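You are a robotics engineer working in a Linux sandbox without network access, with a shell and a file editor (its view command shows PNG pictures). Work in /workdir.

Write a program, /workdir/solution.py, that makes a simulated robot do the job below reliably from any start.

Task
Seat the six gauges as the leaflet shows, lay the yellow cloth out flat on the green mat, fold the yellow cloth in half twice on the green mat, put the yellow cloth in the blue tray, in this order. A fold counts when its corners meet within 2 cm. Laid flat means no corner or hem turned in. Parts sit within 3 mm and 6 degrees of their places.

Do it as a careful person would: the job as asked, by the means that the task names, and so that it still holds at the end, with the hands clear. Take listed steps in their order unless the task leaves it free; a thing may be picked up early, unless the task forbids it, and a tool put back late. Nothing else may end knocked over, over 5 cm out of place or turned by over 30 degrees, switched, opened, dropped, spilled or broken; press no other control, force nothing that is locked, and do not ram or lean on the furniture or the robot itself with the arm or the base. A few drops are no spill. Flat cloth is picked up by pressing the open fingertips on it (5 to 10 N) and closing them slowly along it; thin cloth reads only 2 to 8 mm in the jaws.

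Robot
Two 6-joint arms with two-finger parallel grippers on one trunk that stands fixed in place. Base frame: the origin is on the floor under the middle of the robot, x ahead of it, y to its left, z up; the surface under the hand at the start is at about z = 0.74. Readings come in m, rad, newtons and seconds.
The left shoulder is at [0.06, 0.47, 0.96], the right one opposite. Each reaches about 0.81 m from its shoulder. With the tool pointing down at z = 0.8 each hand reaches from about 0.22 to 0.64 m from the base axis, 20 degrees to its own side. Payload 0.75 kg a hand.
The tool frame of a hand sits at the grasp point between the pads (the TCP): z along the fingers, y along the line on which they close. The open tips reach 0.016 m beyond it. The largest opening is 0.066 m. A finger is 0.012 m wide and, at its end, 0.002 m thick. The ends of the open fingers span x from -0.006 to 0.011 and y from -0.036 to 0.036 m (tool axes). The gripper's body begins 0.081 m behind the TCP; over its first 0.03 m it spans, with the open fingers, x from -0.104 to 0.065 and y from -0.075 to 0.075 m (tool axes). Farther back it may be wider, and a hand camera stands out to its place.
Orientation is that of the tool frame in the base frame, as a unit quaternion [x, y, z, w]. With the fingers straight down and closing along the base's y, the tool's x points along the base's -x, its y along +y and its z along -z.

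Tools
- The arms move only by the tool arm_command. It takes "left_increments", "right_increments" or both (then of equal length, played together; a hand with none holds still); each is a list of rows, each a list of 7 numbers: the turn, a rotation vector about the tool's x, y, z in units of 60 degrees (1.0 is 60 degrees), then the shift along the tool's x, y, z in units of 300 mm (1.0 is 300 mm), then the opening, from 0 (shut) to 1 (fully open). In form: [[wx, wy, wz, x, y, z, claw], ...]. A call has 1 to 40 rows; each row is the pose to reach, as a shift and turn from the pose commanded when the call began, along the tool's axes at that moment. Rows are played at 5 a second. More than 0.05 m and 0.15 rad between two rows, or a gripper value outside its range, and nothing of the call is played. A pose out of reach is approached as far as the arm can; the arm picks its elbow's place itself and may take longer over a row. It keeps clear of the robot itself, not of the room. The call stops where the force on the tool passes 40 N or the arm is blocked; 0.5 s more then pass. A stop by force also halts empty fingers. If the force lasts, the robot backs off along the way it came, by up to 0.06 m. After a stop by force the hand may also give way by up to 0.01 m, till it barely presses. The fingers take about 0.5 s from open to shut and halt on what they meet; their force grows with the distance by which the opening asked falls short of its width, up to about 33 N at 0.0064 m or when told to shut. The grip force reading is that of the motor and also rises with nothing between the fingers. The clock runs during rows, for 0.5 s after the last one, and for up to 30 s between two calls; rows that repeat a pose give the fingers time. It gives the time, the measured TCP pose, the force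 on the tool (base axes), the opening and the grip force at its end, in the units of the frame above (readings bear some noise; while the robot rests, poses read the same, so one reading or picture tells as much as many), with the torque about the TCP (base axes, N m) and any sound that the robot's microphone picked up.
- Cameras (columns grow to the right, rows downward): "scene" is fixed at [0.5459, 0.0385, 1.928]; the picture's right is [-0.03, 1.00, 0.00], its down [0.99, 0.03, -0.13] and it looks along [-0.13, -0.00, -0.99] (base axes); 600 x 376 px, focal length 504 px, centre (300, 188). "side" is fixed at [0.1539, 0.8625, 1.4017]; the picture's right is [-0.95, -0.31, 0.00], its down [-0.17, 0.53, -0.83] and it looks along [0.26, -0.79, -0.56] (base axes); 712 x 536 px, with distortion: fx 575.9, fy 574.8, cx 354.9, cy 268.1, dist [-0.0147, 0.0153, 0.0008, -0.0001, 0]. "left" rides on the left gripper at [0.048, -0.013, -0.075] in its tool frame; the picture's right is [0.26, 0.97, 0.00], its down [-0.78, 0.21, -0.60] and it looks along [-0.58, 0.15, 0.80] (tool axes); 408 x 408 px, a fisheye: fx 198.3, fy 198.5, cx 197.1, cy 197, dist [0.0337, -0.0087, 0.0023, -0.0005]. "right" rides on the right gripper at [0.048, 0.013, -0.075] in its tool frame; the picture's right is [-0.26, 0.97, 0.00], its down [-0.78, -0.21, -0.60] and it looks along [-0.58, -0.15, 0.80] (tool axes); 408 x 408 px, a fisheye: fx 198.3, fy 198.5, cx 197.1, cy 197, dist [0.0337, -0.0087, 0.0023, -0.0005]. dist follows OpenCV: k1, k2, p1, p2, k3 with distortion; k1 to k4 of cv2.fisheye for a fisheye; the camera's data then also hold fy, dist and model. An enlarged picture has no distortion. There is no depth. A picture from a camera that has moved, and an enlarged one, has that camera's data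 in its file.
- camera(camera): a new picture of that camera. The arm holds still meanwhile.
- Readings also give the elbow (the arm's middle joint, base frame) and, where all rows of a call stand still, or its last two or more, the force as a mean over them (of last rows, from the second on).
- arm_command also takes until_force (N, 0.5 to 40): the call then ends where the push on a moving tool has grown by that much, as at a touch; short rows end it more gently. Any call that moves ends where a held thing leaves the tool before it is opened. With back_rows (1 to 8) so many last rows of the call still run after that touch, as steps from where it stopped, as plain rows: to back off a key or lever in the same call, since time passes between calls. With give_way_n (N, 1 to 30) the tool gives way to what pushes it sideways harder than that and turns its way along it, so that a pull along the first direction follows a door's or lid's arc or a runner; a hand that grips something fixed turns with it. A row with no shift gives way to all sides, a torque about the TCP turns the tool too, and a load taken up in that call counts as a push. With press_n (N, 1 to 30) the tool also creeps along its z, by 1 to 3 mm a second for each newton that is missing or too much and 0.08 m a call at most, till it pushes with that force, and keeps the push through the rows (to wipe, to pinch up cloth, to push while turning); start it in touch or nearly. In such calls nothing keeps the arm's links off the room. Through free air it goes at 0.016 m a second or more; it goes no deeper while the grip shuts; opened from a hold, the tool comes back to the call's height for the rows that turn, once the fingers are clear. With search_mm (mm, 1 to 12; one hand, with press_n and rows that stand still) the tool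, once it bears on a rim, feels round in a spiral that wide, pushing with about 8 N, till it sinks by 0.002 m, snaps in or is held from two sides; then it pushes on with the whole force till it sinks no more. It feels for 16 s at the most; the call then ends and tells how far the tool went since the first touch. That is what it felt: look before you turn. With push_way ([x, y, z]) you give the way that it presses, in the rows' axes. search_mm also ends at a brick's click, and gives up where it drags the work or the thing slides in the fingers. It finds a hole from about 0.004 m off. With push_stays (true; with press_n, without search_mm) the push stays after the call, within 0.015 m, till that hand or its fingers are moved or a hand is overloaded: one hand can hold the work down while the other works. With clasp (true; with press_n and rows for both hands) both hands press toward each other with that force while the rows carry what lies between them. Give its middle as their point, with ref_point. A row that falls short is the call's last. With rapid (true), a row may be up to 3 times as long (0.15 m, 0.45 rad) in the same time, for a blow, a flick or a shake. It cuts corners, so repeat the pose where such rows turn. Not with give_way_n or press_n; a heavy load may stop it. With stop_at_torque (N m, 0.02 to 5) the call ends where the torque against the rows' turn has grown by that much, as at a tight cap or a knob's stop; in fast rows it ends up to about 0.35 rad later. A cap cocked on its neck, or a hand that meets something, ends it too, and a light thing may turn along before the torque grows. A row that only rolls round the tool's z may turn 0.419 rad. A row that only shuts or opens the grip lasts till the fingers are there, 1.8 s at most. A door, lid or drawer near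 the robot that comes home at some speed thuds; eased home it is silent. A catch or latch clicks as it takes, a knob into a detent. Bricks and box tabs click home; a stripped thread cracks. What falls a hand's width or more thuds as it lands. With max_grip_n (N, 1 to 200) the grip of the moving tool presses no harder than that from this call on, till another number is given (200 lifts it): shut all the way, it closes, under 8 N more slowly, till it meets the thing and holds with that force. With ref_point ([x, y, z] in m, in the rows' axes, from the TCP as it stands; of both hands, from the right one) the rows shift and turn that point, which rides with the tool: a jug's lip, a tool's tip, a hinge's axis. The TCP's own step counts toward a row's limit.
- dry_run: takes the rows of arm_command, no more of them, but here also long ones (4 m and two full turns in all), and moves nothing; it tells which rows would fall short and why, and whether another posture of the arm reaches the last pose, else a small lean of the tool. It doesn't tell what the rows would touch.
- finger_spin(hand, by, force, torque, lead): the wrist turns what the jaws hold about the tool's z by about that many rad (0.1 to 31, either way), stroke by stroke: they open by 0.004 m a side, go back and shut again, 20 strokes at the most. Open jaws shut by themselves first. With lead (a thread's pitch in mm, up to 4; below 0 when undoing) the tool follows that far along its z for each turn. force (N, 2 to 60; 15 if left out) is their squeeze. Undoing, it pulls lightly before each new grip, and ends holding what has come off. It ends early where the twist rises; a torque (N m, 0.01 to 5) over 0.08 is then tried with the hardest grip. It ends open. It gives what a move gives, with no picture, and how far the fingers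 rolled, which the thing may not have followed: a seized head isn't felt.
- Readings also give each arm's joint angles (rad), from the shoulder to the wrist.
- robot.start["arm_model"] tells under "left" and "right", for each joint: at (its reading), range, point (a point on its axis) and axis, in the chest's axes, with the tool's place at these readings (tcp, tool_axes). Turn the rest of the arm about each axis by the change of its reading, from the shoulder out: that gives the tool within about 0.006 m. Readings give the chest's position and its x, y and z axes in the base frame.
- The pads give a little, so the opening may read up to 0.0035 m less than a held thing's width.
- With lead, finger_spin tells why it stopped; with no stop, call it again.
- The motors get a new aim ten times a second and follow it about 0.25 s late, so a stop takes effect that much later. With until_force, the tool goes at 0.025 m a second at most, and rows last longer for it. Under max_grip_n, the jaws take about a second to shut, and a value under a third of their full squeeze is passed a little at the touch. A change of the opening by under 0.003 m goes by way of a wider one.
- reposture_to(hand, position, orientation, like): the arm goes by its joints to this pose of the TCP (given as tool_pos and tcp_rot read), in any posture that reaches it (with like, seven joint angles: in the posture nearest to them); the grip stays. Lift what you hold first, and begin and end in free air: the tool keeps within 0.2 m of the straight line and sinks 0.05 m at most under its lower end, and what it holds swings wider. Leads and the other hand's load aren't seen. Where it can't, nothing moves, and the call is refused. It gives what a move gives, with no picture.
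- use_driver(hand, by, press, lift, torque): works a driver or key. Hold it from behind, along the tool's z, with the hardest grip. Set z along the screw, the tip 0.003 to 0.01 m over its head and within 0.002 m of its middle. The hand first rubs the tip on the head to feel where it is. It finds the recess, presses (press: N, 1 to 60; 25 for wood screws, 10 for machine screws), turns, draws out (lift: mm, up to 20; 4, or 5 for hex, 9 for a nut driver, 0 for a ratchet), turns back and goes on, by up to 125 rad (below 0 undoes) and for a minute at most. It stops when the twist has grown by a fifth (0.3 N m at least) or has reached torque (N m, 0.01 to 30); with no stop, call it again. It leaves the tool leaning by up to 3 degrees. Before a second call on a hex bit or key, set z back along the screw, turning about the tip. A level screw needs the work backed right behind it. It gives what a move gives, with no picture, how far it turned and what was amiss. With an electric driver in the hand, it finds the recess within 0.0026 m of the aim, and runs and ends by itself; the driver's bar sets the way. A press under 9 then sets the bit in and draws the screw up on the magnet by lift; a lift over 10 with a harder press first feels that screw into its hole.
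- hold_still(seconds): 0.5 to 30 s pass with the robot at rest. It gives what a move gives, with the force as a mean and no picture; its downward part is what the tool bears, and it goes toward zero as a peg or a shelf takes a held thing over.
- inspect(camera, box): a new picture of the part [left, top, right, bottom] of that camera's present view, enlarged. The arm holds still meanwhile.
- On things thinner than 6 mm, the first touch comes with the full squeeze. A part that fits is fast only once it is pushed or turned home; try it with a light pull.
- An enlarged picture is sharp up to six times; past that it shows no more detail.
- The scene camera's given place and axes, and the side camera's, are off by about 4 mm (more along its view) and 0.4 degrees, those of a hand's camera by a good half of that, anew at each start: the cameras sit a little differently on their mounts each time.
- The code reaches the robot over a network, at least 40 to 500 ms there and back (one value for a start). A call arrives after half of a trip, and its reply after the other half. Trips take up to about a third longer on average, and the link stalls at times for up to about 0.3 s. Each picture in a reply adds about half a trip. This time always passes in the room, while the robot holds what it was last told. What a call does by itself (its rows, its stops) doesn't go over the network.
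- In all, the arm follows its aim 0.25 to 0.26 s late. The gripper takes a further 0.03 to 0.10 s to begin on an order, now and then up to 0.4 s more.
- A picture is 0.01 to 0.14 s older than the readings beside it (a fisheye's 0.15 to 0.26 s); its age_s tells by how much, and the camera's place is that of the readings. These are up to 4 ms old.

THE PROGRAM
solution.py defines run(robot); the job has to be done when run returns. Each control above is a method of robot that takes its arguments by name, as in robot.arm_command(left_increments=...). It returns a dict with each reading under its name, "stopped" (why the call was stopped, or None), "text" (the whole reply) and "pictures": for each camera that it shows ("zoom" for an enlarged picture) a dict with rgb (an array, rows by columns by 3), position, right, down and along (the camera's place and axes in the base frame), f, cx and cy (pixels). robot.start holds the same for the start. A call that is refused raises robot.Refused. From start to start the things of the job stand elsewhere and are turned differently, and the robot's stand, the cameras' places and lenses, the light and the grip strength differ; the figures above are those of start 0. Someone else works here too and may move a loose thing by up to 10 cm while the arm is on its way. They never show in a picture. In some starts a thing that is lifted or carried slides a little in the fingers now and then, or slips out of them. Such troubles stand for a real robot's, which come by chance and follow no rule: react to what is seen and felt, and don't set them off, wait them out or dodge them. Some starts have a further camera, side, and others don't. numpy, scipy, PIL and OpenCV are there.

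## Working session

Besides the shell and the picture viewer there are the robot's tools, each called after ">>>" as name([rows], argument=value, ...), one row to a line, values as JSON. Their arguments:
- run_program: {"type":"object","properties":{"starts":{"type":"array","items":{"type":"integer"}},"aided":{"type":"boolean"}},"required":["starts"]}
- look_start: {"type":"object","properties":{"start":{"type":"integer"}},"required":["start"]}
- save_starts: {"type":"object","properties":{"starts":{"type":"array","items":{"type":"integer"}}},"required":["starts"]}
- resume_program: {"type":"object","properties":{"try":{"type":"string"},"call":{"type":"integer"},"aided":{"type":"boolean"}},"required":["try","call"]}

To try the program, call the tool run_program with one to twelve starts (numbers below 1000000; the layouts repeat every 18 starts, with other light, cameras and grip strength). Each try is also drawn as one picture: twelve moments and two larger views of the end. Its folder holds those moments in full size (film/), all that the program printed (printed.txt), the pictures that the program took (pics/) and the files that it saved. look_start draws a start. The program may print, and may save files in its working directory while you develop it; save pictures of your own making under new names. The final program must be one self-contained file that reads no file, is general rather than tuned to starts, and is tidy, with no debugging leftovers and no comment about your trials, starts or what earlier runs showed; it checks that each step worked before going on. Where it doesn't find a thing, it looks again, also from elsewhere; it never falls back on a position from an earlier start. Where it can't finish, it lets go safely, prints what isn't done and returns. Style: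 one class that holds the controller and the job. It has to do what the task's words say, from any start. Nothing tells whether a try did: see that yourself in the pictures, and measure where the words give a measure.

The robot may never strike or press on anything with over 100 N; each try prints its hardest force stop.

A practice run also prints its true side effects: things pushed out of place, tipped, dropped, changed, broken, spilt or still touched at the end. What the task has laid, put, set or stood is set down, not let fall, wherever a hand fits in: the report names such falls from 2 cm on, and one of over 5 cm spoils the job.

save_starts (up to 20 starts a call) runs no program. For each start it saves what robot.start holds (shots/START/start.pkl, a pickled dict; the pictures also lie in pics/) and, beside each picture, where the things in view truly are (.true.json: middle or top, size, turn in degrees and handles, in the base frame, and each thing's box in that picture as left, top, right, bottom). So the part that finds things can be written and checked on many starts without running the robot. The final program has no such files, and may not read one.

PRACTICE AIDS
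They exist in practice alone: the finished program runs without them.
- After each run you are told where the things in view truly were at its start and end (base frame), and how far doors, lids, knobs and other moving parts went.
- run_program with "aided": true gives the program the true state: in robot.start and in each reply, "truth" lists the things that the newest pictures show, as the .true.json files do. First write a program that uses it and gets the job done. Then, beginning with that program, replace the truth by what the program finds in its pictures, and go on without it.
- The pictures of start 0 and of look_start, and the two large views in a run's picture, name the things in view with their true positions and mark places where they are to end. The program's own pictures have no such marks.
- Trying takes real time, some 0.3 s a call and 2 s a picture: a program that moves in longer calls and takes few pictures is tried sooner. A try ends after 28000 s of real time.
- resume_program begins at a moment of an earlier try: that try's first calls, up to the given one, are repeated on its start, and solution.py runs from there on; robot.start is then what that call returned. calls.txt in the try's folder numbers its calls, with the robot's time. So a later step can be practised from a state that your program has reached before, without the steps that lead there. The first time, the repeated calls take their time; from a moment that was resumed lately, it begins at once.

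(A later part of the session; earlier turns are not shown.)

```bash
cd /workdir && cat src/p5_cloth.py
```

```text
#BEGIN CONSTANTS
CLOTH_SIDE = 0.30
SPRING_BACK = 0.004
PINCH_OPENING = 0.05
GATHERED = 0.0038
LIGHT_GRIP = 2.5
FIRM_GRIP = 5
HEM_HOLD = 0.26
HELD_CLOTH = 0.0009
HANG_Z = 1.07
WIDEST_HOLD = 0.262
WEAVE_WEIGHT = 1.5
DRAG_CURVE = ((0.04, 1, 0), (0.3, 0.88, 0.1), (0.55, 0.72, 0.25), (0.76, 0.48, 0.45), (0.9, 0.24, 0.65), (0.98, 0.08, 0.85), (1, 0, 1))
DRAW_IN_CURVE = ((0.04, 0.275), (0.3, 0.238), (0.55, 0.177), (0.75, 0.104), (0.9, 0.05), (1, 0.03), (1.005, 0.019), (1.01, 0.008))
TRAY_TOP = 0.77
TRAY_SIDE = 0.208
CORNER_WEIGHTS = [1.23, -0.45, -0.52, 0.09, -0.1, -0.94, -0.73, -0.28]
Hold = namedtuple("Hold", "middle yaw span axes")
#END CONSTANTS
    # ---------------------------------------------------------------- seeing the cloth

    def find_tray(self, pictures):
        """Finds the blue tray, and lists all that stands around the mat as upright posts."""
        points = self.plane(self.mat + [-0.16, -0.62], (200, 220), TRAY_TOP, 0.002)
        red, yellow, light = self.tints(self.mosaic(pictures, points))
        labels, count = ndimage.label(cv2.morphologyEx(((yellow < -0.25) & (red < -0.15)).astype(np.uint8), cv2.MORPH_OPEN, disc(1)))
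        boxes = [cv2.minAreaRect(points[labels == label][:, :2].astype(np.float32)) for label in range(1, count + 1)]
        boxes = [box for box in boxes if np.abs(np.array(box[1]) - TRAY_SIDE).max() < 0.025]
        if not boxes:
            raise Trouble("the blue tray is not in view")
        self.tray = np.array(boxes[0][0]), wrap(boxes[0][2], 90)
        rim = [self.tray[0] + TRAY_SIDE * (way(angle) / 2 + slide * way(angle + 90))
               for angle in self.tray[1] + np.arange(0, 360, 90) for slide in np.linspace(-0.5, 0.5, 20)]
        self.around = np.vstack([self.posts(), [(*point, 0.003, TRAY_TOP) for point in rim]])
        self.log("tray", *self.tray, boxes[0][1])  #dbg

    def cloth_mask(self, image, points):
        red, yellow, light = self.tints(image)
        sure = (yellow > 0.6) & (red > -0.08) & (red < 0.45) & (light > 3.3)
        likely = sure | (self.on_mat(points, 0.006) & (red > -0.1) & (yellow > 0.2))
        sure = largest_blob(cv2.morphologyEx(sure.astype(np.uint8), cv2.MORPH_OPEN, disc(2)))
        labels = ndimage.label(cv2.morphologyEx(likely.astype(np.uint8), cv2.MORPH_OPEN, disc(1)))[0]
        return ndimage.binary_fill_holes(np.isin(labels, labels[sure]) & (labels > 0))

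    def spot_cloth(self, pictures):
        """The corners of a box around the cloth. The tray is found anew too, unless the cloth hides it."""
        try:
            self.find_tray(pictures)
        except Trouble:
            if self.tray is None:
                raise
        points = self.plane(MAP_ORIGIN, np.array(MAP_SHAPE) // 3, MAT_Z, 3 * MAP_STEP)
        near = np.abs(points[..., :2] - self.mat - [-0.02, -0.15]) < [0.235, 0.5]
        mask = self.cloth_mask(self.mosaic(pictures, points) * near.all(-1, keepdims=True), points)
        if mask.sum() * (3 * MAP_STEP) ** 2 < 0.004:
            raise Trouble("the yellow cloth is not in view")
        return points[mask][:, :2].min(0) - 0.03, points[mask][:, :2].max(0) + 0.03

    def look_at_cloth(self):
        """The cloth from above, with both hands out of the way; failing that, from the right hand's camera."""
        self.park(*HANDS)
        pictures = [self.take("scene")]
        try:
            low, high = self.spot_cloth(pictures)
            pictures += self.take_tiles(low + 0.02, high - 0.02)
        except Trouble:
            pictures = [self.look_from("right", self.mat + [0.02, y], 1.05) for y in (-0.08, -0.34)]
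            self.park("right")
            low, high = self.spot_cloth(pictures)
        points = self.plane(low, ((high - low) / MAP_STEP).astype(int), MAT_Z + 0.002)
        image = self.mosaic(pictures, points)
        cloth = {"image": image, "origin": low, "mask": self.cloth_mask(image, points)}
        cloth["outline"] = low + MAP_STEP * self.smooth_outline(cloth["mask"])
        cloth["area"] = cloth["mask"].sum() * MAP_STEP ** 2
        self.dump("cloth", cloth=cloth, truth=self.truth("yellow cloth"), mat=self.mat)  #dbg
        return cloth

    @staticmethod
    def smooth_outline(mask):
        """A mask's outline in cells, anticlockwise and evenly spaced."""
        outline = ndimage.gaussian_filter1d(outline_of(mask), 1.0, axis=0, mode="wrap")
        if (outline[:, 0] * np.roll(outline[:, 1], -1) - outline[:, 1] * np.roll(outline[:, 0], -1)).sum() < 0:
            outline = outline[::-1]
        outline = np.vstack([outline, outline[:1]])
        run = np.r_[0, np.cumsum(length(np.diff(outline, axis=0)))]
        return np.stack([np.interp(np.arange(0, run[-1] - 0.5), run, column) for column in outline.T], 1)

    @staticmethod
    def bend(outline, reach):
        """By how many degrees an outline turns at each point, seen over so many points to either side."""
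        ahead, behind = np.roll(outline, -reach, 0) - outline, outline - np.roll(outline, reach, 0)
        return np.degrees(np.arctan2(behind[:, 0] * ahead[:, 1] - behind[:, 1] * ahead[:, 0], (ahead * behind).sum(1)))

    def find_tips(self, cloth):
        """The points of the cloth's outline, each with the odds that it is one of the cloth's own corners."""
        outline = self.smooth_outline(cloth["mask"])
        red, _, light = self.tints(cloth["image"], 1.0)
        inside = cv2.erode(cloth["mask"].astype(np.uint8), disc(6)) > 0
        stripes = np.clip(red - np.median(red[cloth["mask"]]) - 0.03, 0, 0.05) / 0.05
        creases = length(np.stack(np.gradient(blur(light, 1.0)), -1))
        bends = {reach: self.bend(outline, reach) for reach in (5, 12, 25)}
        peak = bends[5] + bends[12] + bends[25]
        cells = np.moveaxis(np.indices(inside.shape), 0, -1)
        tips = []
        for index in np.flatnonzero((peak == ndimage.maximum_filter1d(peak, 41, mode="wrap")) & (peak > 70)):
            tip = outline[index]
            sides = [outline[(index + sign * np.arange(4, 41)) % len(outline)] - tip for sign in (1, -1)]
            ways = [unit(side[20] - side[0]) for side in sides]
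            inward = heading(ways[0]) + (heading(ways[1]) - heading(ways[0])) % 360 / 2
            along = (cells - tip) @ np.array([way(inward - 45), way(inward + 45)]).T
            cell = inside & (along.max(-1) < 58) & (along.min(-1) > -10)
            near = cell & (along.max(-1) < 40)
            crooked = sum(np.std(side @ [-straight[1], straight[0]]) for side, straight in zip(sides, ways))
            features = [min(bends[5][index], 75) / 30, abs(bends[12][index] - 88) / 30, max(0, 85 - bends[25][index]) / 30,
                        max(0, bends[25][index] - 95) / 30, np.log(crooked + 0.5),
                        np.sqrt(stripes[cell].mean()) * 5 if cell.any() else 1,
                        np.log(creases[near].mean() * 100 + 0.3) if near.any() else 1, 1.0]
            tips.append({"at": cloth["origin"] + MAP_STEP * tip, "index": index, "inward": inward, "sharp": bends[25][index] > 60,
                         "features": features,  #dbg
                         "odds": 1 / (1 + np.exp(-np.dot(features, CORNER_WEIGHTS)))})
        return tips

    def find_stripes(self, cloth):
        """The points of the cloth that lie on one of its red stripes, and the stripes' headings there."""
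        red = self.tints(cloth["image"], 0.5)[0]
        xx, xy, yy = (ndimage.gaussian_filter(red, 2.0, order) for order in ((2, 0), (1, 1), (0, 2)))
        ridge = xx - yy + 2j * xy
        found = (np.minimum(np.abs(ridge), -xx - yy) > 0.0025) & (cv2.erode(cloth["mask"].astype(np.uint8), disc(7)) > 0)
        return cloth["origin"] + MAP_STEP * np.argwhere(found), np.degrees(np.angle(ridge[found])) / 2

    @staticmethod
    def corners_of(cloth, yaw):
        """Where the straight sides of an oblong cloth meet, seen along about this heading:
        near left, near right, far right, far left."""
        outline = cloth["outline"]
        yaw += wrap(cv2.minAreaRect((outline / MAP_STEP).astype(np.float32))[2] - yaw, 90)
        ends = [np.argmax(outline @ way(yaw + angle)) for angle in (45, 135, 225, 315, 45)]
        lines = []
        for first, last in zip(ends, ends[1:]):
            side = np.roll(outline, -first, 0)[:max(4, (last - first) % len(outline))]
            side = side[len(side) // 10:len(side) - len(side) // 10]
            dx, dy, x, y = cv2.fitLine(side.astype(np.float32), cv2.DIST_L1, 0, 1e-4, 1e-3).ravel()
            lines.append(np.cross([x, y, 1], [x + dx, y + dy, 1]))
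        corners = np.cross(lines, np.roll(lines, -1, 0))
        return corners[:, :2] / (corners[:, 2:] + 1e-9)

    def glance(self, hand, picture, point, reach=0.045):
        """The cloth around a point as a hand's camera shows it, placed where the arm reckons its hand to be."""
        points = self.plane(point[:2] - reach, (int(2 * reach / MAP_STEP),) * 2, point[2])
        image = self.mosaic([dict(picture, **self.camera_pose(hand, *self.pose(hand)))], points)
        view = {"image": image, "origin": point[:2] - reach, "mask": self.cloth_mask(image, points)}
        self.trace_mask("g" + hand[0], image, view["mask"])  #dbg
        return view

    # ---------------------------------------------------------------- handling the cloth

    def plan_pinch(self, hand, point, across, inward, least_pitch=14):
        """The best way to pinch at a point, closing along about the heading across: cost and pose.
        The heading inward leads farther onto the cloth."""
        bearing, plans = self.bearing(hand, point), []
        for yaw in bearing + np.arange(-100, 101, 5):
            plans.append((abs(wrap(yaw + 90 - across, 180)) + 0.03 * abs(yaw - bearing), yaw))
        best = np.inf, None
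        for cost, yaw in sorted(plans):
            for pitch in range(least_pitch, 45, 3):
                total = cost + 0.3 * pitch + max(0, pitch - 35)
                if total >= best[0]:
                    break
                pose = self.tips_to(at(point, MAT_Z), tool_axes(yaw, pitch),
                                    claw=PINCH_OPENING / MAX_OPENING, inward=0.005 * way(inward))
                distance, bend = self.stretch(hand, pose["to"], pose["axes"])
                if (0.26 < distance < 0.565 and 0.4 < bend < 2
                        and self.clearance(pose["to"], pose["axes"], PINCH_OPENING, self.around) > 0.006):
                    best = total, pose
        return best

    def hover_over(self, poses):
        """Brings the fingertips of one or both hands to just above their poses. Returns each hand's picture from there."""
        self.move(**{hand: [dict(pose, to=at(pose["to"], 0.9)), {"by": UP * (pose["to"][2] - 0.865)}] for hand, pose in poses.items()})
        pictures = {hand: self.locate(hand) for hand in poses}
        for hand in poses:
            self.trim(hand)
        return pictures

    def press(self, force, **routes):
        """Moves hands while they press downward."""
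        down = unit(sum(-UP @ self.goal[hand][1] for hand in routes))
        self.move(pace=0.005, rest=0, options={"press_n": force, "push_way": down.tolist()}, **routes)

    def touch_down(self, poses, force=6.5):
        """Presses hovering fingertips on the cloth."""
        self.move(pace=0.012, **{hand: {"to": pose["to"] + UP * 0.005} for hand, pose in poses.items()})
        self.press(force, **{hand: {"rows": 5} for hand in poses})

    def jaws(self, hands, opening, force=200, rows=1):
        """Brings the jaws to an opening; cloth that shifts between them may stop a call on the way."""
        for _ in range(4):
            with contextlib.suppress(Trouble):
                self.move(rest=2, options={"max_grip_n": force}, **{hand: {"claw": opening / MAX_OPENING, "rows": rows} for hand in hands})
                return
            rows = 2
        self.claw.update({hand: opening / MAX_OPENING for hand in hands})

    def lift_off(self, *hands, by=0.025):
        """Raises hands that have pressed on the bench, and takes up the height that the pressing has left them at."""
        with contextlib.suppress(Trouble):
            self.move(pace=0.012, **{hand: {"by": UP * by} for hand in hands})
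        for hand in hands:
            self.aim[hand] = self.aim[hand][0] + UP * (self.pose(hand)[0] - self.goal[hand][0]), self.aim[hand][1]

    def gather(self, hands, force):
        """Closes pressing fingertips along the cloth and lifts it a little. It is held lightly, because
        a hard squeeze leaves kinks."""
        self.trace_tips("pre", hands)  #dbg
        self.jaws(hands, GATHERED, rows=6)
        self.jaws(hands, 0, force)
        self.lift_off(*hands)
        self.log("PINCH", *[f"{h[0]}{self.opening(h) * 1e3:.1f}mm/{self.reading[h + '_finger_force']:.0f}N" for h in hands])  #dbg
        self.trace_tips("pin", hands)  #dbg

    def pinch(self, poses, force, attempts=3):
        """Picks the cloth up with one or both hands. A hand that gets nothing tries again farther in."""
        for attempt in range(attempts):
            if attempt:
                self.move(rest=0, options={"max_grip_n": 200}, **{hand: {"by": UP * 0.03} for hand in poses})
                poses = {hand: dict(pose, to=pose["to"] + at(pose["inward"], 0)) for hand, pose in poses.items()}
            self.hover_over(poses)
            self.touch_down(poses)
            self.gather(poses, force)
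            poses = {hand: pose for hand, pose in poses.items() if self.opening(hand) < HELD_CLOTH}
            if not poses:
                return
        self.check_hold(*poses)

    def check_hold(self, *hands):
        for hand in hands:
            if self.opening(hand) < HELD_CLOTH:
                raise Trouble(f"the {hand} hand does not hold the cloth")

    def within_reach(self, hand, point, axes, reach=0.565):
        """A waypoint for the fingertips with these axes, leant outward or inward only as far as reach demands."""
        across = at(way(self.bearing(hand, point) - 90), 0)
        for lean in sorted(range(-30, 91), key=abs):
            pose = self.tips_to(point, turn(across * np.radians(lean)) @ axes)
            distance, bend = self.stretch(hand, pose["to"], pose["axes"])
            if distance < reach and 0.38 < bend < 2.0:
                if point[2] > 0.86 or (self.clearance(pose["to"], pose["axes"], 0.03, self.around) > 0.005 and (
                        pose["to"] + self.gripper_shape(0.0) @ pose["axes"].T)[:, 2].min() > min(0.755, point[2] - 0.01)):
                    return pose
                break
        raise Trouble(f"the {hand} hand cannot reach {np.round(point, 2)}")

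    @staticmethod
    def hold_of(poses, splay=14, tilt=0):
        """How two hands will hold the cloth after these pinches: wrists splayed apart, fingers tilted outward."""
        left, right = (poses[hand]["to"] + poses[hand]["axes"] @ TIPS for hand in HANDS)
        yaw = wrap(heading(left - right) - 90)
        rolls = {hand: np.clip(wrap(heading(poses[hand]["axes"][:, 1]) - 90 - yaw + 45 * SIDE[hand]), -85, 85) - 45 * SIDE[hand]
< truncated lines 259-313 >
...8), (-0.03, 0.94), (0.08, 0.81), (0.15 - 0.02 * side, 0.765))]
        for point in path:
            bearing = self.bearing(hand, point)
            route.append(self.first_feasible(lambda back: self.within_reach(hand, point - at(back * way(bearing), 0), tool_axes(bearing + roll)),
                                             np.arange(0, 0.3, 0.01)))
        self.move(rest=3, **{hand: route[:3]})
        self.move(pace=0.03, **{hand: route[3:]})
        self.let_go(hand)

    def recover_cloth(self):
        """After trouble, lays whatever the hands still hold on the bench, and frees them."""
        holding = [hand for hand in HANDS if self.claw[hand] == 0 and self.opening(hand) > HELD_CLOTH]
        if not holding or max(self.tips(hand)[2] for hand in holding) < 0.83:
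            self.let_go(*[hand for hand in HANDS if self.tips(hand)[2] < 0.83] or HANDS)
            return
        other = HANDS[holding[-1] == "left"]
        self.move(**{other: {"claw": 1.0}})
        self.move(**{other: {"by": at(-0.05 * way(self.bearing(other, self.tips(other))), 0.04)}})
        self.park(other)
        self.trail(holding[-1])

    # ---------------------------------------------------------------- laying the cloth flat

    def find_grips(self, cloth):
        """Places to take hold of. The fingers close along the cloth's outline, and keep far enough
        from its points to leave no kink in a corner."""
        outline, grips = cloth["outline"], []
        spots = [(tip, side * 38) for tip in cloth["tips"] for side in (1, -1)]
        spots += [({"at": outline[index], "index": index, "sharp": False, "odds": 0.0}, 0) for index in range(0, len(outline) - 10, 25)
                  if all(abs(wrap(index - tip["index"], len(outline))) > 50 for tip in cloth["tips"])]
        for spot, slide in spots:
            behind, middle, ahead = outline[(spot["index"] + slide + np.array([-25, 0, 25])) % len(outline)]
            along = heading(ahead - behind)
            point = middle + 0.012 * way(along + 90)
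            fingers = (point + np.outer([-0.5, 0.5], PINCH_OPENING * way(along)) - cloth["origin"]) / MAP_STEP
            off = 2 - ndimage.map_coordinates(cloth["mask"].astype(float), fingers.T, order=0).sum()
            kinks = sum(tip["odds"] for tip in cloth["tips"] if length(tip["at"] - point) < 0.03)
            tried = sum(length(point - place) < 0.02 for place in self.tried)
            grips.append(dict(spot, point=point, along=along, worth=spot["odds"] + 0.2 * spot["sharp"] - 0.3 * off - kinks - 0.5 * tried))
        return grips

    def plan_grip(self, hand, grip):
        return self.plan_pinch(hand, grip["point"], grip["along"], grip["along"] + 90)

    def lane(self, x):
        """A point on the line along which the cloth is laid, this far beyond the mat's middle."""
        return np.array([self.mat[0] + x, np.clip(0, self.mat[1] - 0.012, self.mat[1])])

    def plan_spread(self, hold):
        """Routes to hang the cloth from both hands and to lay it on the mat, moving outward."""
        def plan(far):
            start = self.lane(max(-0.2, far - 0.31, 0.28 - self.mat[0]))
            lay = self.abreast(hold, [(start, HANG_Z, 0)] + self.drag_path(start, self.lane(far), 0, 0.25, MAT_Z + 0.035))
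            return self.abreast(hold, self.hang_path(hold, self.lane(-0.12), 0, HANG_Z)), lay

        return self.first_feasible(plan, np.arange(0.14, 0.02, -0.015))

    @staticmethod
    def along_weave(stripes, first, last):
        """How well the line between two points follows the stripes beside it: 1 along a hem, -1 along a diagonal."""
        (points, headings), along = stripes, unit(last - first)
        near = length(points - first - np.outer(np.clip((points - first) @ along, 0, length(last - first)), along)) < 0.045
        return np.cos(4 * np.radians(headings[near] - heading(along))).sum() / (near.sum() + 100)

    def choose_pair(self, cloth, grips):
        """The best two grips for opening the cloth further with both hands: their pinches, or None."""
        pairs, stripes = [], self.find_stripes(cloth)
        for left, right in itertools.permutations(grips, 2):
            span, yaw = length(left["point"] - right["point"]), wrap(heading(left["point"] - right["point"]) - 90)
            if 0.13 < span < 0.31 and abs(yaw) < 100 and max(left["odds"], right["odds"]) > 0:
                detour = abs(wrap(left["index"] - right["index"], len(cloth["outline"]))) * MAP_STEP / (length(left["at"] - right["at"]) + 1e-3) - 1
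                worth = left["worth"] + right["worth"] + max(left["odds"], right["odds"]) / 2 + 2 * min(1.0, span / WIDEST_HOLD)
                worth += WEAVE_WEIGHT * self.along_weave(stripes, left["at"], right["at"])
                pairs.append((worth - min(1.5, 8 * detour) - abs(yaw) / 300 - left["at"][0] - right["at"][0], left, right))
        best = -np.inf, None, None
        for worth, left, right in sorted(pairs, key=lambda pair: -pair[0])[:60]:
            if worth < best[0]:
                break
            (cost, pose), (other_cost, other) = self.plan_grip("left", left), self.plan_grip("right", right)
            worth -= (cost + other_cost) / 150
            if worth > best[0] and self.hand_gap([(one["to"], one["axes"]) for one in (pose, other)]) > 0.025:
                with contextlib.suppress(Trouble):
                    self.plan_spread(self.hold_of({"left": pose, "right": other}))
                    best = worth, {"left": pose, "right": other}, (left, right)
        return best[1:]

    def tauten(self, hold):
        """Parts the hands low over the bench until the cloth between them is about taut, which shows as a growing lag.
        Returns the new hold."""
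        def lag():
            left, right = (place + axes @ TIPS for place, axes in map(self.pose, HANDS))
            return hold.span - length(left - right)

        place, lags = [(hold.middle, MAT_Z + 0.06, hold.yaw)], []
        while hold.span < WIDEST_HOLD - 0.005:
            wider = hold._replace(span=min(WIDEST_HOLD, hold.span + 0.009 * bool(lags)))
            try:
                routes = self.abreast(wider, place)
                self.abreast(wider, self.hang_path(wider, self.lane(-0.12), 0, HANG_Z))
            except Trouble:
                break
            hold = wider
            self.move(pace=0.02, **routes)
            lags.append(lag())
            if lags[-1] > max(0.006, min(lags[-3:]) + 0.005):
                self.log("TAUT", hold.span, np.array(lags[-6:]) * 1e3)  #dbg
                return hold._replace(span=hold.span - lags[-1] - 0.006)
        self.log("WIDE", hold.span, np.array(lags[-6:]) * 1e3)  #dbg
        return hold

    def spread(self, poses):
        """Hangs the cloth from two pinches and lays it outward, which leaves its free hem nearest to the robot."""
        hold = self.hold_of(poses)
        self.log("SPREAD span", hold.span, "yaw", hold.yaw)  #dbg
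        self.pinch(poses, FIRM_GRIP)
        may_tauten, self.slipped = not self.slipped, True
        if may_tauten:
            hold = self.tauten(hold)
        self.check_hold(*HANDS)
        hang, lay = self.plan_spread(hold)
        self.move(pace=0.035, rest=4, **hang)
        self.check_hold(*HANDS)
        self.slipped = False
        self.move(pace=0.025, **lay)
        self.let_go(*HANDS)

    def free_hem(self, cloth):
        """The left and right corner of a whole, straight hem that faces the robot, or None."""
        outline, hems = cloth["outline"], []
        for left, right in itertools.permutations([tip for tip in cloth["tips"] if tip["odds"] > 0.25], 2):
            span, yaw = length(left["at"] - right["at"]), wrap(heading(left["at"] - right["at"]) - 90)
            run = (right["index"] - left["index"]) % len(outline) * MAP_STEP
            skew = max(abs(wrap(left["inward"] - yaw + 45)), abs(wrap(right["inward"] - yaw - 45)))
            if 0.27 < span < 0.315 and run < 0.32 and abs(yaw) < 45 and skew < 25:
                hems.append((left["odds"] + right["odds"], left["at"], right["at"]))
        self.log("HEMS", *[(round(h[0], 2), round(length(h[1] - h[2]), 3)) for h in hems])  #dbg
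        return max(hems, key=lambda hem: hem[0])[1:] if hems else None

    def plan_draw_in(self, corners):
        """Shallow pinches at both corners of a hem, and routes to hang the cloth from them and to lay it toward the robot.
        The hem stays a little slack and the fingers point along the trailing cloth, or it would be creased."""
        yaw = wrap(heading(corners[0] - corners[1]) - 90)
        poses = {hand: self.plan_pinch(hand, corner - 0.001 * way(yaw) - 0.014 * SIDE[hand] * way(yaw + 90), yaw, yaw)[1]
                 for hand, corner in zip(HANDS, corners)}
        if not all(poses.values()):
            raise Trouble("the cloth's corners are out of reach")
        hold = self.hold_of(poses, 8, 40)._replace(span=HEM_HOLD)

        def plan(far):
            start, end = self.lane(far), self.lane(max(-0.172, far - 0.31, 0.32 - self.mat[0]))
            lay = [(start + gone * (end - start), MAT_Z + height, 0) for gone, height in DRAW_IN_CURVE]
            return poses, self.abreast(hold, self.hang_path(hold, start, 0, HANG_Z)), self.abreast(hold, lay)

        return self.first_feasible(plan, np.arange(0.17, 0.08, -0.015))

    def draw_in(self, poses, hang, lay):
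        self.log("DRAW IN")  #dbg
        self.pinch(poses, LIGHT_GRIP)
        self.move(pace=0.035, rest=3, **hang)
        self.check_hold(*HANDS)
        self.move(pace=0.02, **lay)
        self.let_go(*HANDS)

    def fetch(self, grips):
        """Draws the cloth out across the mat with one hand."""
        plans = [(*self.plan_grip(hand, grip), hand, grip) for grip in grips for hand in HANDS
                 if abs(grip["point"][1] - 0.47 * SIDE[hand]) < 0.65]
        plans = [plan for plan in plans if plan[1]]
        if not plans:
            raise Trouble("the yellow cloth is out of reach")
        _, pose, hand, grip = min(plans, key=lambda plan: plan[0] / 150 - plan[3]["worth"])
        self.log("FETCH", hand, grip["odds"])  #dbg
        self.tried.append(grip["point"])
        self.pinch({hand: pose}, FIRM_GRIP)
        self.trail(hand)

    def plan_touch(self, point, across):
        """The hand that best reaches a point with its jaws along about the heading across, and its pose."""
        plans = {hand: self.plan_pinch(hand, point, across, 0, 2) for hand in HANDS}
        hand = min(HANDS, key=lambda hand: plans[hand][0])
        if not plans[hand][1]:
            raise Trouble("the yellow cloth is out of reach")
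        return hand, plans[hand][1]

    def pat(self, corner, outward, thickness=0.0):
        """Strokes a corner that stands up outward, and presses it flat with the shut fingertips."""
        hand, pose = self.plan_touch(corner - 0.014 * outward, heading(outward))
        pose = dict(pose, to=pose["to"] + UP * thickness, claw=0.0)
        start = dict(pose, to=pose["to"] + at(-0.032 * outward, 0.004))
        self.hover_over({hand: start})
        self.move(pace=0.012, rest=0, **{hand: {"to": start["to"] + UP * 0.005}})
        self.touch_down({hand: pose}, 8)
        self.lift_off(hand, by=0.06)
        return hand

    def drag(self, point, shift, across, claw, thickness=0.0):
        """Presses fingertips on the cloth and drags it along by a shift."""
        hand, pose = self.plan_touch(point, across)
        pose = dict(pose, to=pose["to"] + UP * thickness, claw=claw)
        self.hover_over({hand: pose})
        self.touch_down({hand: pose}, 4)
        self.press(4, **{hand: [{"by": at(shift + SPRING_BACK * unit(shift), 0)}, {"rows": 2}]})
        self.lift_off(hand, by=0.05)
        return hand

    def plan_smoothing(self, cloth, may_pat):
        """Moves for those corners of the open cloth that do not reach out fully. One whose point shows is
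        drawn out by it; one that looks blunt is curled up, and is patted."""
        corners, _, short = self.measure(cloth, 0)
        bends, moves = self.bend(cloth["outline"], 5), []
        for index, corner in enumerate(corners):
            outward, distances = unit(corner - corners[index - 2]), length(cloth["outline"] - corner)
            sharpness = np.where(distances < 0.028, bends - 1000 * (distances - short[index]), 0)
            tip = cloth["outline"][sharpness.argmax()]
            if short[index] > (0.009 if may_pat else 0.011) and sharpness.max() > 52:
                moves.append(partial(self.drag, tip - 0.004 * outward, 0.8 * (corner - tip), heading(outward), 0.0))
            elif may_pat and 0.006 < short[index] < 0.03:
                moves.append(partial(self.pat, corner, outward))
        self.log("PAT", short * 1e3, *[move.func.__name__ for move in moves])  #dbg
        return moves

    def measure(self, cloth, yaw):
        """An oblong cloth's corners, its sides (near, right, far, left), and how far its outline falls short
        of each corner."""
        corners = self.corners_of(cloth, yaw)
        short = length(cloth["outline"][:, None] - corners).min(0)
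        return corners, length(np.roll(corners, -1, 0) - corners), short

    def lies_flat(self, cloth):
        """Whether the cloth lies on the mat at its full size, with no corner or hem turned in. The limits widen
        a little each time that it has come close."""
        corners, sides, short = self.measure(cloth, 0)
        slack = min(0.02, 0.004 * sum(share > 0.9 for share in self.shares))
        self.log("FLAT?", cloth["area"] / 0.09, sides * 1e3, short * 1e3)  #dbg
        return (cloth["area"] > (0.945 - 2 * slack) * CLOTH_SIDE ** 2 and np.abs(sides - CLOTH_SIDE).max() < 0.021 + slack
                and short.max() < 0.012 + slack / 2 and self.on_mat(corners, -slack).all()
                and abs(wrap(heading(corners[0] - corners[1]) - 90)) < 20)

    def open_further(self, cloth):
        """One move that opens the cloth: by a free hem if there is one, else by two grips, else, or if those
        have got nowhere, by one."""
        cloth = dict(cloth, tips=self.find_tips(cloth))
        self.shares.append(cloth["area"] / CLOTH_SIDE ** 2)
        stuck = len(self.shares) > 3 and self.shares[-1] < 0.55 and np.ptp(self.shares[-3:]) < 0.05
        if stuck:
            self.shares.append(0)
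        corners = self.free_hem(cloth)
        if corners and not self.drawn_in:
            self.drawn_in = True
            self.draw_in(*self.plan_draw_in(corners))
            return
        self.drawn_in = False
        grips = self.find_grips(cloth)
        poses, pair = (None, None) if stuck else self.choose_pair(cloth, grips)
        if poses:
            self.log("PAIR", *[grip["odds"] for grip in pair]); self.trace_pair(pair)  #dbg
            self.tried += [grip["point"] for grip in pair]
            self.spread(poses)
        else:
            self.fetch(grips)
        self.tried.clear()
```

```bash
cd /workdir && cat src/p0_head.py src/p1_arm.py; cat exp/e69.py 2>/dev/null || ls exp | tail
```

```text
"""Seats six gauges in their stand, then spreads, folds and stows the yellow cloth.

The overhead camera makes a map of the bench. Each hand finds its true pose by matching its own
camera against that map, which also calibrates the arm. All places below are in the map's frame.
"""
import contextlib
import itertools
from collections import namedtuple
from functools import partial

import cv2
import numpy as np
from scipy import ndimage, optimize
from scipy.spatial.transform import Rotation

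HANDS = ("left", "right")
SIDE = {"left": 1.0, "right": -1.0}
UP = np.array([0.0, 0.0, 1.0])

TABLE_Z = 0.74
MAT_Z = 0.743
MAT_SIZE = np.array([0.38, 0.40])
MAT_COLOUR = np.array([85.0, 130.0, 104.0])
MAP_ORIGIN = np.array([0.15, -0.80])
MAP_SHAPE = (750, 1650)
MAP_STEP = 0.001

MAX_OPENING = 0.066
TIP_LENGTH = 0.016
TIP_CORNER = 0.008
TIPS = np.array([0.002, 0.0, TIP_LENGTH])
WRIST_LENGTH = 0.2
FULL_REACH = 0.582
#CONSTANTS


class Trouble(Exception):
    """A step did not work out."""


def turn(vector):
    """Rotation matrix of a rotation vector."""
    return cv2.Rodrigues(np.asarray(vector, float))[0]


def turn_of(matrix):
    """Rotation vector of a rotation matrix."""
    return Rotation.from_matrix(matrix).as_rotvec()


def tool_axes(yaw, pitch=0.0):
    """Tool pointing down, its fingers leaning by pitch toward the heading yaw (degrees)."""
    return turn(UP * np.radians(yaw)) @ turn([0, -np.radians(pitch), 0]) @ np.diag([-1.0, 1.0, -1.0])


def unit(vector):
    vector = np.asarray(vector, float)
    return vector / (np.linalg.norm(vector, axis=-1, keepdims=True) + 1e-12)


def length(vector):
    return np.linalg.norm(vector, axis=-1)


def heading(vector):
    return float(np.degrees(np.arctan2(vector[1], vector[0])))


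def way(degrees):
    return np.array([np.cos(np.radians(degrees)), np.sin(np.radians(degrees))])


def wrap(degrees, period=360.0):
    return (degrees + period / 2) % period - period / 2


def at(xy, z):
    """Points in the plane, raised to the height z."""
    xy = np.asarray(xy, float)[..., :2]
    return np.concatenate([xy, np.broadcast_to(z, xy.shape[:-1])[..., None]], -1)


def disc(radius):
    return cv2.getStructuringElement(cv2.MORPH_ELLIPSE, (2 * radius + 1, 2 * radius + 1))


def blur(image, sigma):
    return cv2.GaussianBlur(image, (0, 0), sigma)


def largest_blob(mask):
    count, labels, stats, _ = cv2.connectedComponentsWithStats(mask.astype(np.uint8))
    return labels == 1 + stats[1:, 4].argmax() if count > 1 else np.zeros(mask.shape, bool)


def outline_of(mask):
    """The longest outer contour of a mask, as (row, column) points."""
    contours = cv2.findContours(mask.astype(np.uint8), cv2.RETR_EXTERNAL, cv2.CHAIN_APPROX_NONE)[0]
    return max(contours, key=len)[:, 0, ::-1].astype(float)


class Job:
    """The controller of the two arms and the job that they do."""

    # ---------------------------------------------------------------- arms

    def __init__(self, robot):
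        self.robot = robot
        self.reading = robot.start
        self.chain, self.aim, self.goal, self.claw = {}, {}, {}, {}
        self.joints, self.slide, self.offset = {}, {}, {}
        self.error, self.doubt, self.mount = {}, {}, {}
        self.gain, self.frames = {}, {}
        chest = np.array(robot.start["chest position"])
        used = [0, 1, 3, 4, 5, 6]
        for hand in HANDS:
            model = robot.start["arm_model"][hand]
            chain = self.chain[hand] = {
                "at": np.array(model["at"])[used], "range": np.array(model["range"])[used],
                "point": np.array(model["point"])[used] + chest, "axis": unit(np.array(model["axis"])[used]),
                "tcp": np.array(model["tcp"]) + chest,
                "axes": turn(turn_of(np.array(model["tool_axes"]).T))}
            self.aim[hand] = self.goal[hand] = chain["tcp"], chain["axes"]
            self.claw[hand] = min(1.0, self.opening(hand) / MAX_OPENING)
            self.joints[hand] = chain["at"].copy()
            self.slide[hand], self.offset[hand] = np.zeros(6), np.zeros(3)
            self.error[hand] = np.zeros(18)
            self.doubt[hand] = np.diag(np.r_[0.02, 0.01, 0.015, 0.06, 0.025, 0.05, 0.012, 0.02, 0.02,
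                                             [0.002] * 3, [0.006, 0.006, 0.03], [0.008, 0.008, 0.003]] ** 2)
            picture = self.wrap_picture(robot.start["pictures"][hand], hand)
            self.mount[hand] = {"shift": np.zeros(3), "turn": picture["axes"] @ chain["axes"],
                                "place": (picture["place"] - chain["tcp"]) @ chain["axes"]}
        #INIT

    def opening(self, hand):
        return self.reading[hand + "_gripper_width"]

    def forward(self, hand, joints):
        """Tool pose and Jacobian of the arm as its motors know it."""
        chain = self.chain[hand]
        rotation, shift, axes, points = np.eye(3), np.zeros(3), [], []
        for axis, point, angle in zip(chain["axis"], chain["point"], joints - chain["at"]):
            axes.append(rotation @ axis)
            points.append(rotation @ point + shift)
            step = turn(axis * angle)
            shift = shift + rotation @ (point - step @ point)
            rotation = rotation @ step
        place, axes = rotation @ chain["tcp"] + shift, np.array(axes)
        return place, rotation @ chain["axes"], np.vstack([np.cross(axes, place - np.array(points)).T, axes.T])

    def true_forward(self, hand, joints):
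        """The same, corrected by the calibration: joint offsets, sag, tool offset and base offset."""
        error = self.error[hand]
        bent = joints + error[:6]
        bent[[1, 2, 4]] -= error[6:9] * self.forward(hand, joints)[2][2, [1, 2, 4]]
        place, axes, jacobian = self.forward(hand, bent)
        return place + axes @ error[9:12] + error[15:], axes @ turn(error[12:15]), jacobian

    def inverse(self, hand, place, axes, joints, true=True):
        joints = joints.copy()
        for _ in range(40):
            now, now_axes, jacobian = (self.true_forward if true else self.forward)(hand, joints)
            miss = np.r_[place - now, turn_of(axes @ now_axes.T)]
            if np.abs(miss).max() < 3e-5:
                return joints
            step = np.linalg.solve(jacobian.T @ jacobian + 1e-6 * np.eye(6), jacobian.T @ miss)
            joints += step / max(1.0, np.abs(step).max() / 0.3)
        raise Trouble(f"the {hand} hand cannot reach {np.round(place, 2)}")

    def read_joints(self, hand):
        """Joint angles, refined by the finer reading of the tool's pose."""
        rough = np.array(self.reading[hand + "_joint angles"])[[0, 1, 3, 4, 5, 6]]
        place, axes, jacobian = self.forward(hand, rough)
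        miss = np.array(self.reading[hand + "_tool_pos"]) - place
        return rough + jacobian[:3].T @ np.linalg.solve(jacobian[:3] @ jacobian[:3].T + 1e-3 * np.eye(3), miss)

    def pose(self, hand):
        """Where the tool truly is."""
        return self.true_forward(hand, self.read_joints(hand))[:2]

    def learn_pose(self, hand, joints, place, axes, noise):
        """Kalman update of the calibration from one measured tool pose."""
        now, now_axes, jacobian = self.true_forward(hand, joints)
        effect = np.zeros((6, 18))
        effect[:, :6] = jacobian
        effect[:, 6:9] = -jacobian[:, [1, 2, 4]] * jacobian[2, [1, 2, 4]]
        effect[:3, 9:12] = effect[3:, 12:15] = now_axes
        effect[:3, 15:] = np.eye(3)
        doubt = self.doubt[hand] + effect.T @ effect * 1e-7
        gain = doubt @ effect.T @ np.linalg.inv(effect @ doubt @ effect.T + noise)
        self.error[hand] = self.error[hand] + gain @ np.r_[place - now, turn_of(axes @ now_axes.T)]
        self.doubt[hand] = (np.eye(18) - gain @ effect) @ doubt

    def lag(self, hand, joints, slide):
        """How far each motor's aim must lead its joint to overcome weight and friction."""
        lever = -self.forward(hand, joints)[2][2]
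        middle = np.array([2, 12 - 42 * lever[1], -9 + 20 * lever[2], -11, 1 - 45 * lever[4], 5])
        width = np.array([2.5, 4 + 27 * lever[1], 7.5, 0, 3.5, 2.5])
        return (middle + width * slide) * 1e-3

    def stretch(self, hand, place, axes):
        """Distance from shoulder to wrist, and the wrist's bend (below 0 if upward), at a tool pose."""
        wrist = place - WRIST_LENGTH * axes[:, 2] - self.chain[hand]["point"][1]
        distance = length(wrist)
        slope = np.arcsin(wrist[2] / distance) - np.arccos(min(1.0, distance / 0.606))
        forearm = np.r_[np.cos(slope) * unit(wrist[:2]), np.sin(slope)]
        under = np.r_[np.sin(slope) * unit(wrist[:2]), -np.cos(slope)]
        return distance, np.copysign(np.arccos(np.clip(forearm @ axes[:, 2], -1, 1)), under @ axes[:, 2])

    def bearing(self, hand, place):
        return heading(np.asarray(place)[:2] - self.chain[hand]["point"][1][:2])

    def least_pitch(self, hand, place, yaw, limit=0.555, most=80):
        """The smallest lean with which a place is in easy reach, or None."""
        for pitch in range(most + 1):
            distance, bend = self.stretch(hand, place, tool_axes(yaw, pitch))
            if distance < limit and 0.4 < bend < 2.0:
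                return pitch
        return None

    def easy_axes(self, hand, place, yaw=None, pitch=0):
        """A comfortable tool orientation for a place."""
        yaw = self.bearing(hand, place) if yaw is None else yaw
        least = self.least_pitch(hand, place, yaw)
        least = 45 if least is None else least
        while pitch > least and self.stretch(hand, place, tool_axes(yaw, pitch))[1] < 0.4:
            pitch -= 2
        return tool_axes(yaw, max(pitch, least))

    def plan(self, routes, pace):
        """Cuts the hands' waypoints into equally many true poses, all within reach, with their openings."""
        paths = {hand: [] for hand in routes}
        now = {hand: (*self.goal[hand], self.claw[hand]) for hand in routes}
        for points in zip(*routes.values()):
            ends, rows = {}, 1
            for hand, point in zip(routes, points):
                place, axes, claw = now[hand]
                ends[hand] = (np.asarray(point.get("to", place), float) + point.get("by", 0.0),
                              point.get("axes", axes), point.get("claw", claw))
                rows = max(rows, point.get("rows", 1), length(ends[hand][0] - place) / pace,
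                           length(turn_of(axes.T @ ends[hand][1])) / min(0.13, 8 * pace))
            for hand in routes:
                (place, axes, claw), end = now[hand], ends[hand]
                spin = turn_of(axes.T @ end[1])
                for part in np.linspace(0, 1, int(np.ceil(rows - 1e-6)) + 1)[1:]:
                    between, turned = place + part * (end[0] - place), axes @ turn(part * spin)
                    wrist = between - WRIST_LENGTH * turned[:, 2] - self.chain[hand]["point"][1]
                    excess = length(wrist[:2]) - np.sqrt(max(0.0, FULL_REACH ** 2 - wrist[2] ** 2))
                    between[:2] -= max(0.0, excess) * unit(wrist[:2])
                    paths[hand].append((between, turned, claw + part * (end[2] - claw)))
            now = ends
        return paths

    def move(self, pace=0.035, rest=1, options=None, **routes):
        """Moves one or both hands through waypoints. A waypoint may give a place (to), a shift (by),
        an orientation (axes), an opening (claw) and a least number of rows."""
        routes = {hand: route if isinstance(route, list) else [route] for hand, route in routes.items()}
        paths, aims, ends = self.plan(routes, pace), {}, {}
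        for hand, path in paths.items():
            joints, slide = self.joints[hand], self.slide[hand]
            aims[hand] = [(*self.aim[hand], self.claw[hand])]
            for place, axes, claw in path:
                before, joints = joints, self.inverse(hand, place - self.offset[hand], axes, joints)
                if abs(joints[3]) > max(2.3, abs(before[3])):
                    raise Trouble(f"the {hand} wrist would have to flip")
                slide = np.clip(slide + (joints - before) / 0.002, -1, 1)
                aims[hand].append((*self.forward(hand, joints + self.lag(hand, joints, slide))[:2], claw))
            ends[hand] = joints, slide, path[-1][:2]
        for hand in paths:
            self.joints[hand], self.slide[hand], self.goal[hand] = ends[hand]
        self.play(aims, rest, options or {})

    def play(self, aims, rest, options):
        """Sends motor aims as rows; it is trouble if they are stopped or end far from the goal."""
        rows = {hand: [] for hand in aims}
        for pairs in zip(*(zip(aim, aim[1:]) for aim in aims.values())):
            spins = [turn_of(start[1].T @ end[1]) for start, end in pairs]
            count = max(max(length(end[0] - start[0]) / 0.048, length(spin) / 0.145, 1.0)
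                        for (start, end), spin in zip(pairs, spins))
            for hand, (start, end), spin in zip(aims, pairs, spins):
                for part in np.linspace(0, 1, int(np.ceil(count)) + 1)[1:]:
                    rows[hand].append((start[0] + part * (end[0] - start[0]), start[1] @ turn(part * spin),
                                       start[2] + part * (end[2] - start[2])))
        rows = {hand: path + path[-1:] * rest for hand, path in rows.items()}
        for first in range(0, len(next(iter(rows.values()))), 40):
            call = {}
            for hand, path in rows.items():
                place, axes = self.aim[hand]
                call[hand + "_increments"] = [
                    np.r_[turn_of(axes.T @ row[1]) / (np.pi / 3), (row[0] - place) @ axes / 0.3,
                          np.clip(row[2], 0, 1)].tolist() for row in path[first:first + 40]]
            self.reading = self.robot.arm_command(**call, **options)
            for hand, path in rows.items():
                last = path[first:first + 40][-1]
                self.aim[hand], self.claw[hand] = last[:2], last[2]
            self.trace_call(rows, options)  #dbg
            if self.reading["stopped"] or "out of reach" in self.reading["text"]:
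                short = max(length(self.pose(hand)[0] - self.goal[hand][0]) for hand in rows)
                for hand in rows:
                    self.resume(hand, exact=bool(self.reading["stopped"]))
                if self.reading["stopped"] or short > 0.025:
                    raise Trouble(self.reading["stopped"] or "a pose is out of reach")
                return

    def resume(self, hand, exact):
        """Takes up the pose at which a call has left a hand."""
        joints = self.joints[hand] = self.read_joints(hand)
        self.goal[hand], self.offset[hand] = self.pose(hand), np.zeros(3)
        self.aim[hand] = self.forward(hand, joints + (0 if exact else self.lag(hand, joints, 0)))[:2]
        if self.claw[hand] > 0:
            self.claw[hand] = min(1.0, self.opening(hand) / MAX_OPENING)

    def trim(self, hand, point=np.zeros(3), share=1.0):
        """Makes later moves allow for how far a point of the tool rests from where it was sent."""
        (place, axes), (sent, sent_axes, _) = self.pose(hand), self.true_forward(hand, self.joints[hand])
        self.offset[hand] = self.offset[hand] + share * (place - sent + (axes - sent_axes) @ point - self.offset[hand])

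    def regain_posture(self, hand, place, axes):
        """Goes by the joints to a pose in free air, in the arm's usual posture."""
        joints = self.chain[hand]["at"]
        for part in np.linspace(0, 1, 9)[1:]:
            start, start_axes = self.chain[hand]["tcp"], self.chain[hand]["axes"]
            joints = self.inverse(hand, start + part * (place - start), start_axes @ turn(part * turn_of(start_axes.T @ axes)), joints)
        aim = self.forward(hand, joints + self.lag(hand, joints, 0))[:2]
        self.reading = self.robot.reposture_to(hand=hand, position=aim[0].tolist(), like=np.insert(joints, 2, 0).tolist(),
                                               orientation=Rotation.from_matrix(aim[1]).as_quat().tolist())
        self.aim[hand], self.goal[hand], self.joints[hand], self.offset[hand] = aim, (place, axes), joints, np.zeros(3)

    def park(self, *hands):
        """Raises the hands and draws them back out of the overhead camera's view."""
        routes = {}
        for hand in hands:
            place, axes = self.goal[hand]
            raised = at(place, max(place[2], 0.92))
            if self.stretch(hand, raised, axes)[0] > 0.575:
                raised[:2] -= 0.03 * way(self.bearing(hand, place))
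            between = np.array([min(place[0], 0.3), 0.25 * SIDE[hand], 1.04])
            routes[hand] = [{"to": raised}, {"to": between, "axes": self.easy_axes(hand, between)},
                            {"to": np.array([0.15, 0.22 * SIDE[hand], 1.06]), "axes": tool_axes(-70 * SIDE[hand])}]
            if length(place - routes[hand][2]["to"]) < 0.02:
                del routes[hand]
        try:
            if routes:
                self.move(pace=0.045, rest=0, **routes)
        except Trouble:
            for hand, (_, between, parked) in routes.items():
                self.regain_posture(hand, between["to"], between["axes"])
                self.move(pace=0.045, rest=0, **{hand: parked})

import time
class Dev(Job):
    cap=1150
    def true_gap(self):
        k=np.array(self.truth("yellow cloth")["own_corners"]); return round(length(k[:,None]-k).max()*1e3),round(length(k[:,None,:2]-k[:,:2]).max()*1e3)
    def look_at_cloth(self):
        if time.time()-self._t>self.cap and self.folds==0: self.log('OUT OF TIME'); raise TimeoutError
        self.pics=self.folds>0
        return Job.look_at_cloth(self)
    def is_quarter(self,cloth):
        ok=Job.is_quarter(self,cloth)
        if self.truth("yellow cloth"): self.log('TRUEGAP',self.touch_ups,ok,self.in_tray(cloth),*self.true_gap())
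        return ok
    def fold_once(self,cloth):
        self.pics=True; self.log('FOLD1'); Job.fold_once(self,cloth)
    def fold_again(self,cloth):
        if self.truth("yellow cloth"): self.k0=np.array(self.truth("yellow cloth")['own_corners'])
        Job.fold_again(self,cloth)
    def seat_gauges(self): self.persist(self.look_at_gauges)
    def do_cloth(self):
        self.log('GAUGES DONE',len(self.seated)); self.save_state('seated'); Job.do_cloth(self); self.log('ALL DONE')
def run(robot):
    j=Dev(Spy(robot)); j.log('go')
    with contextlib.suppress(TimeoutError): j.run()
```

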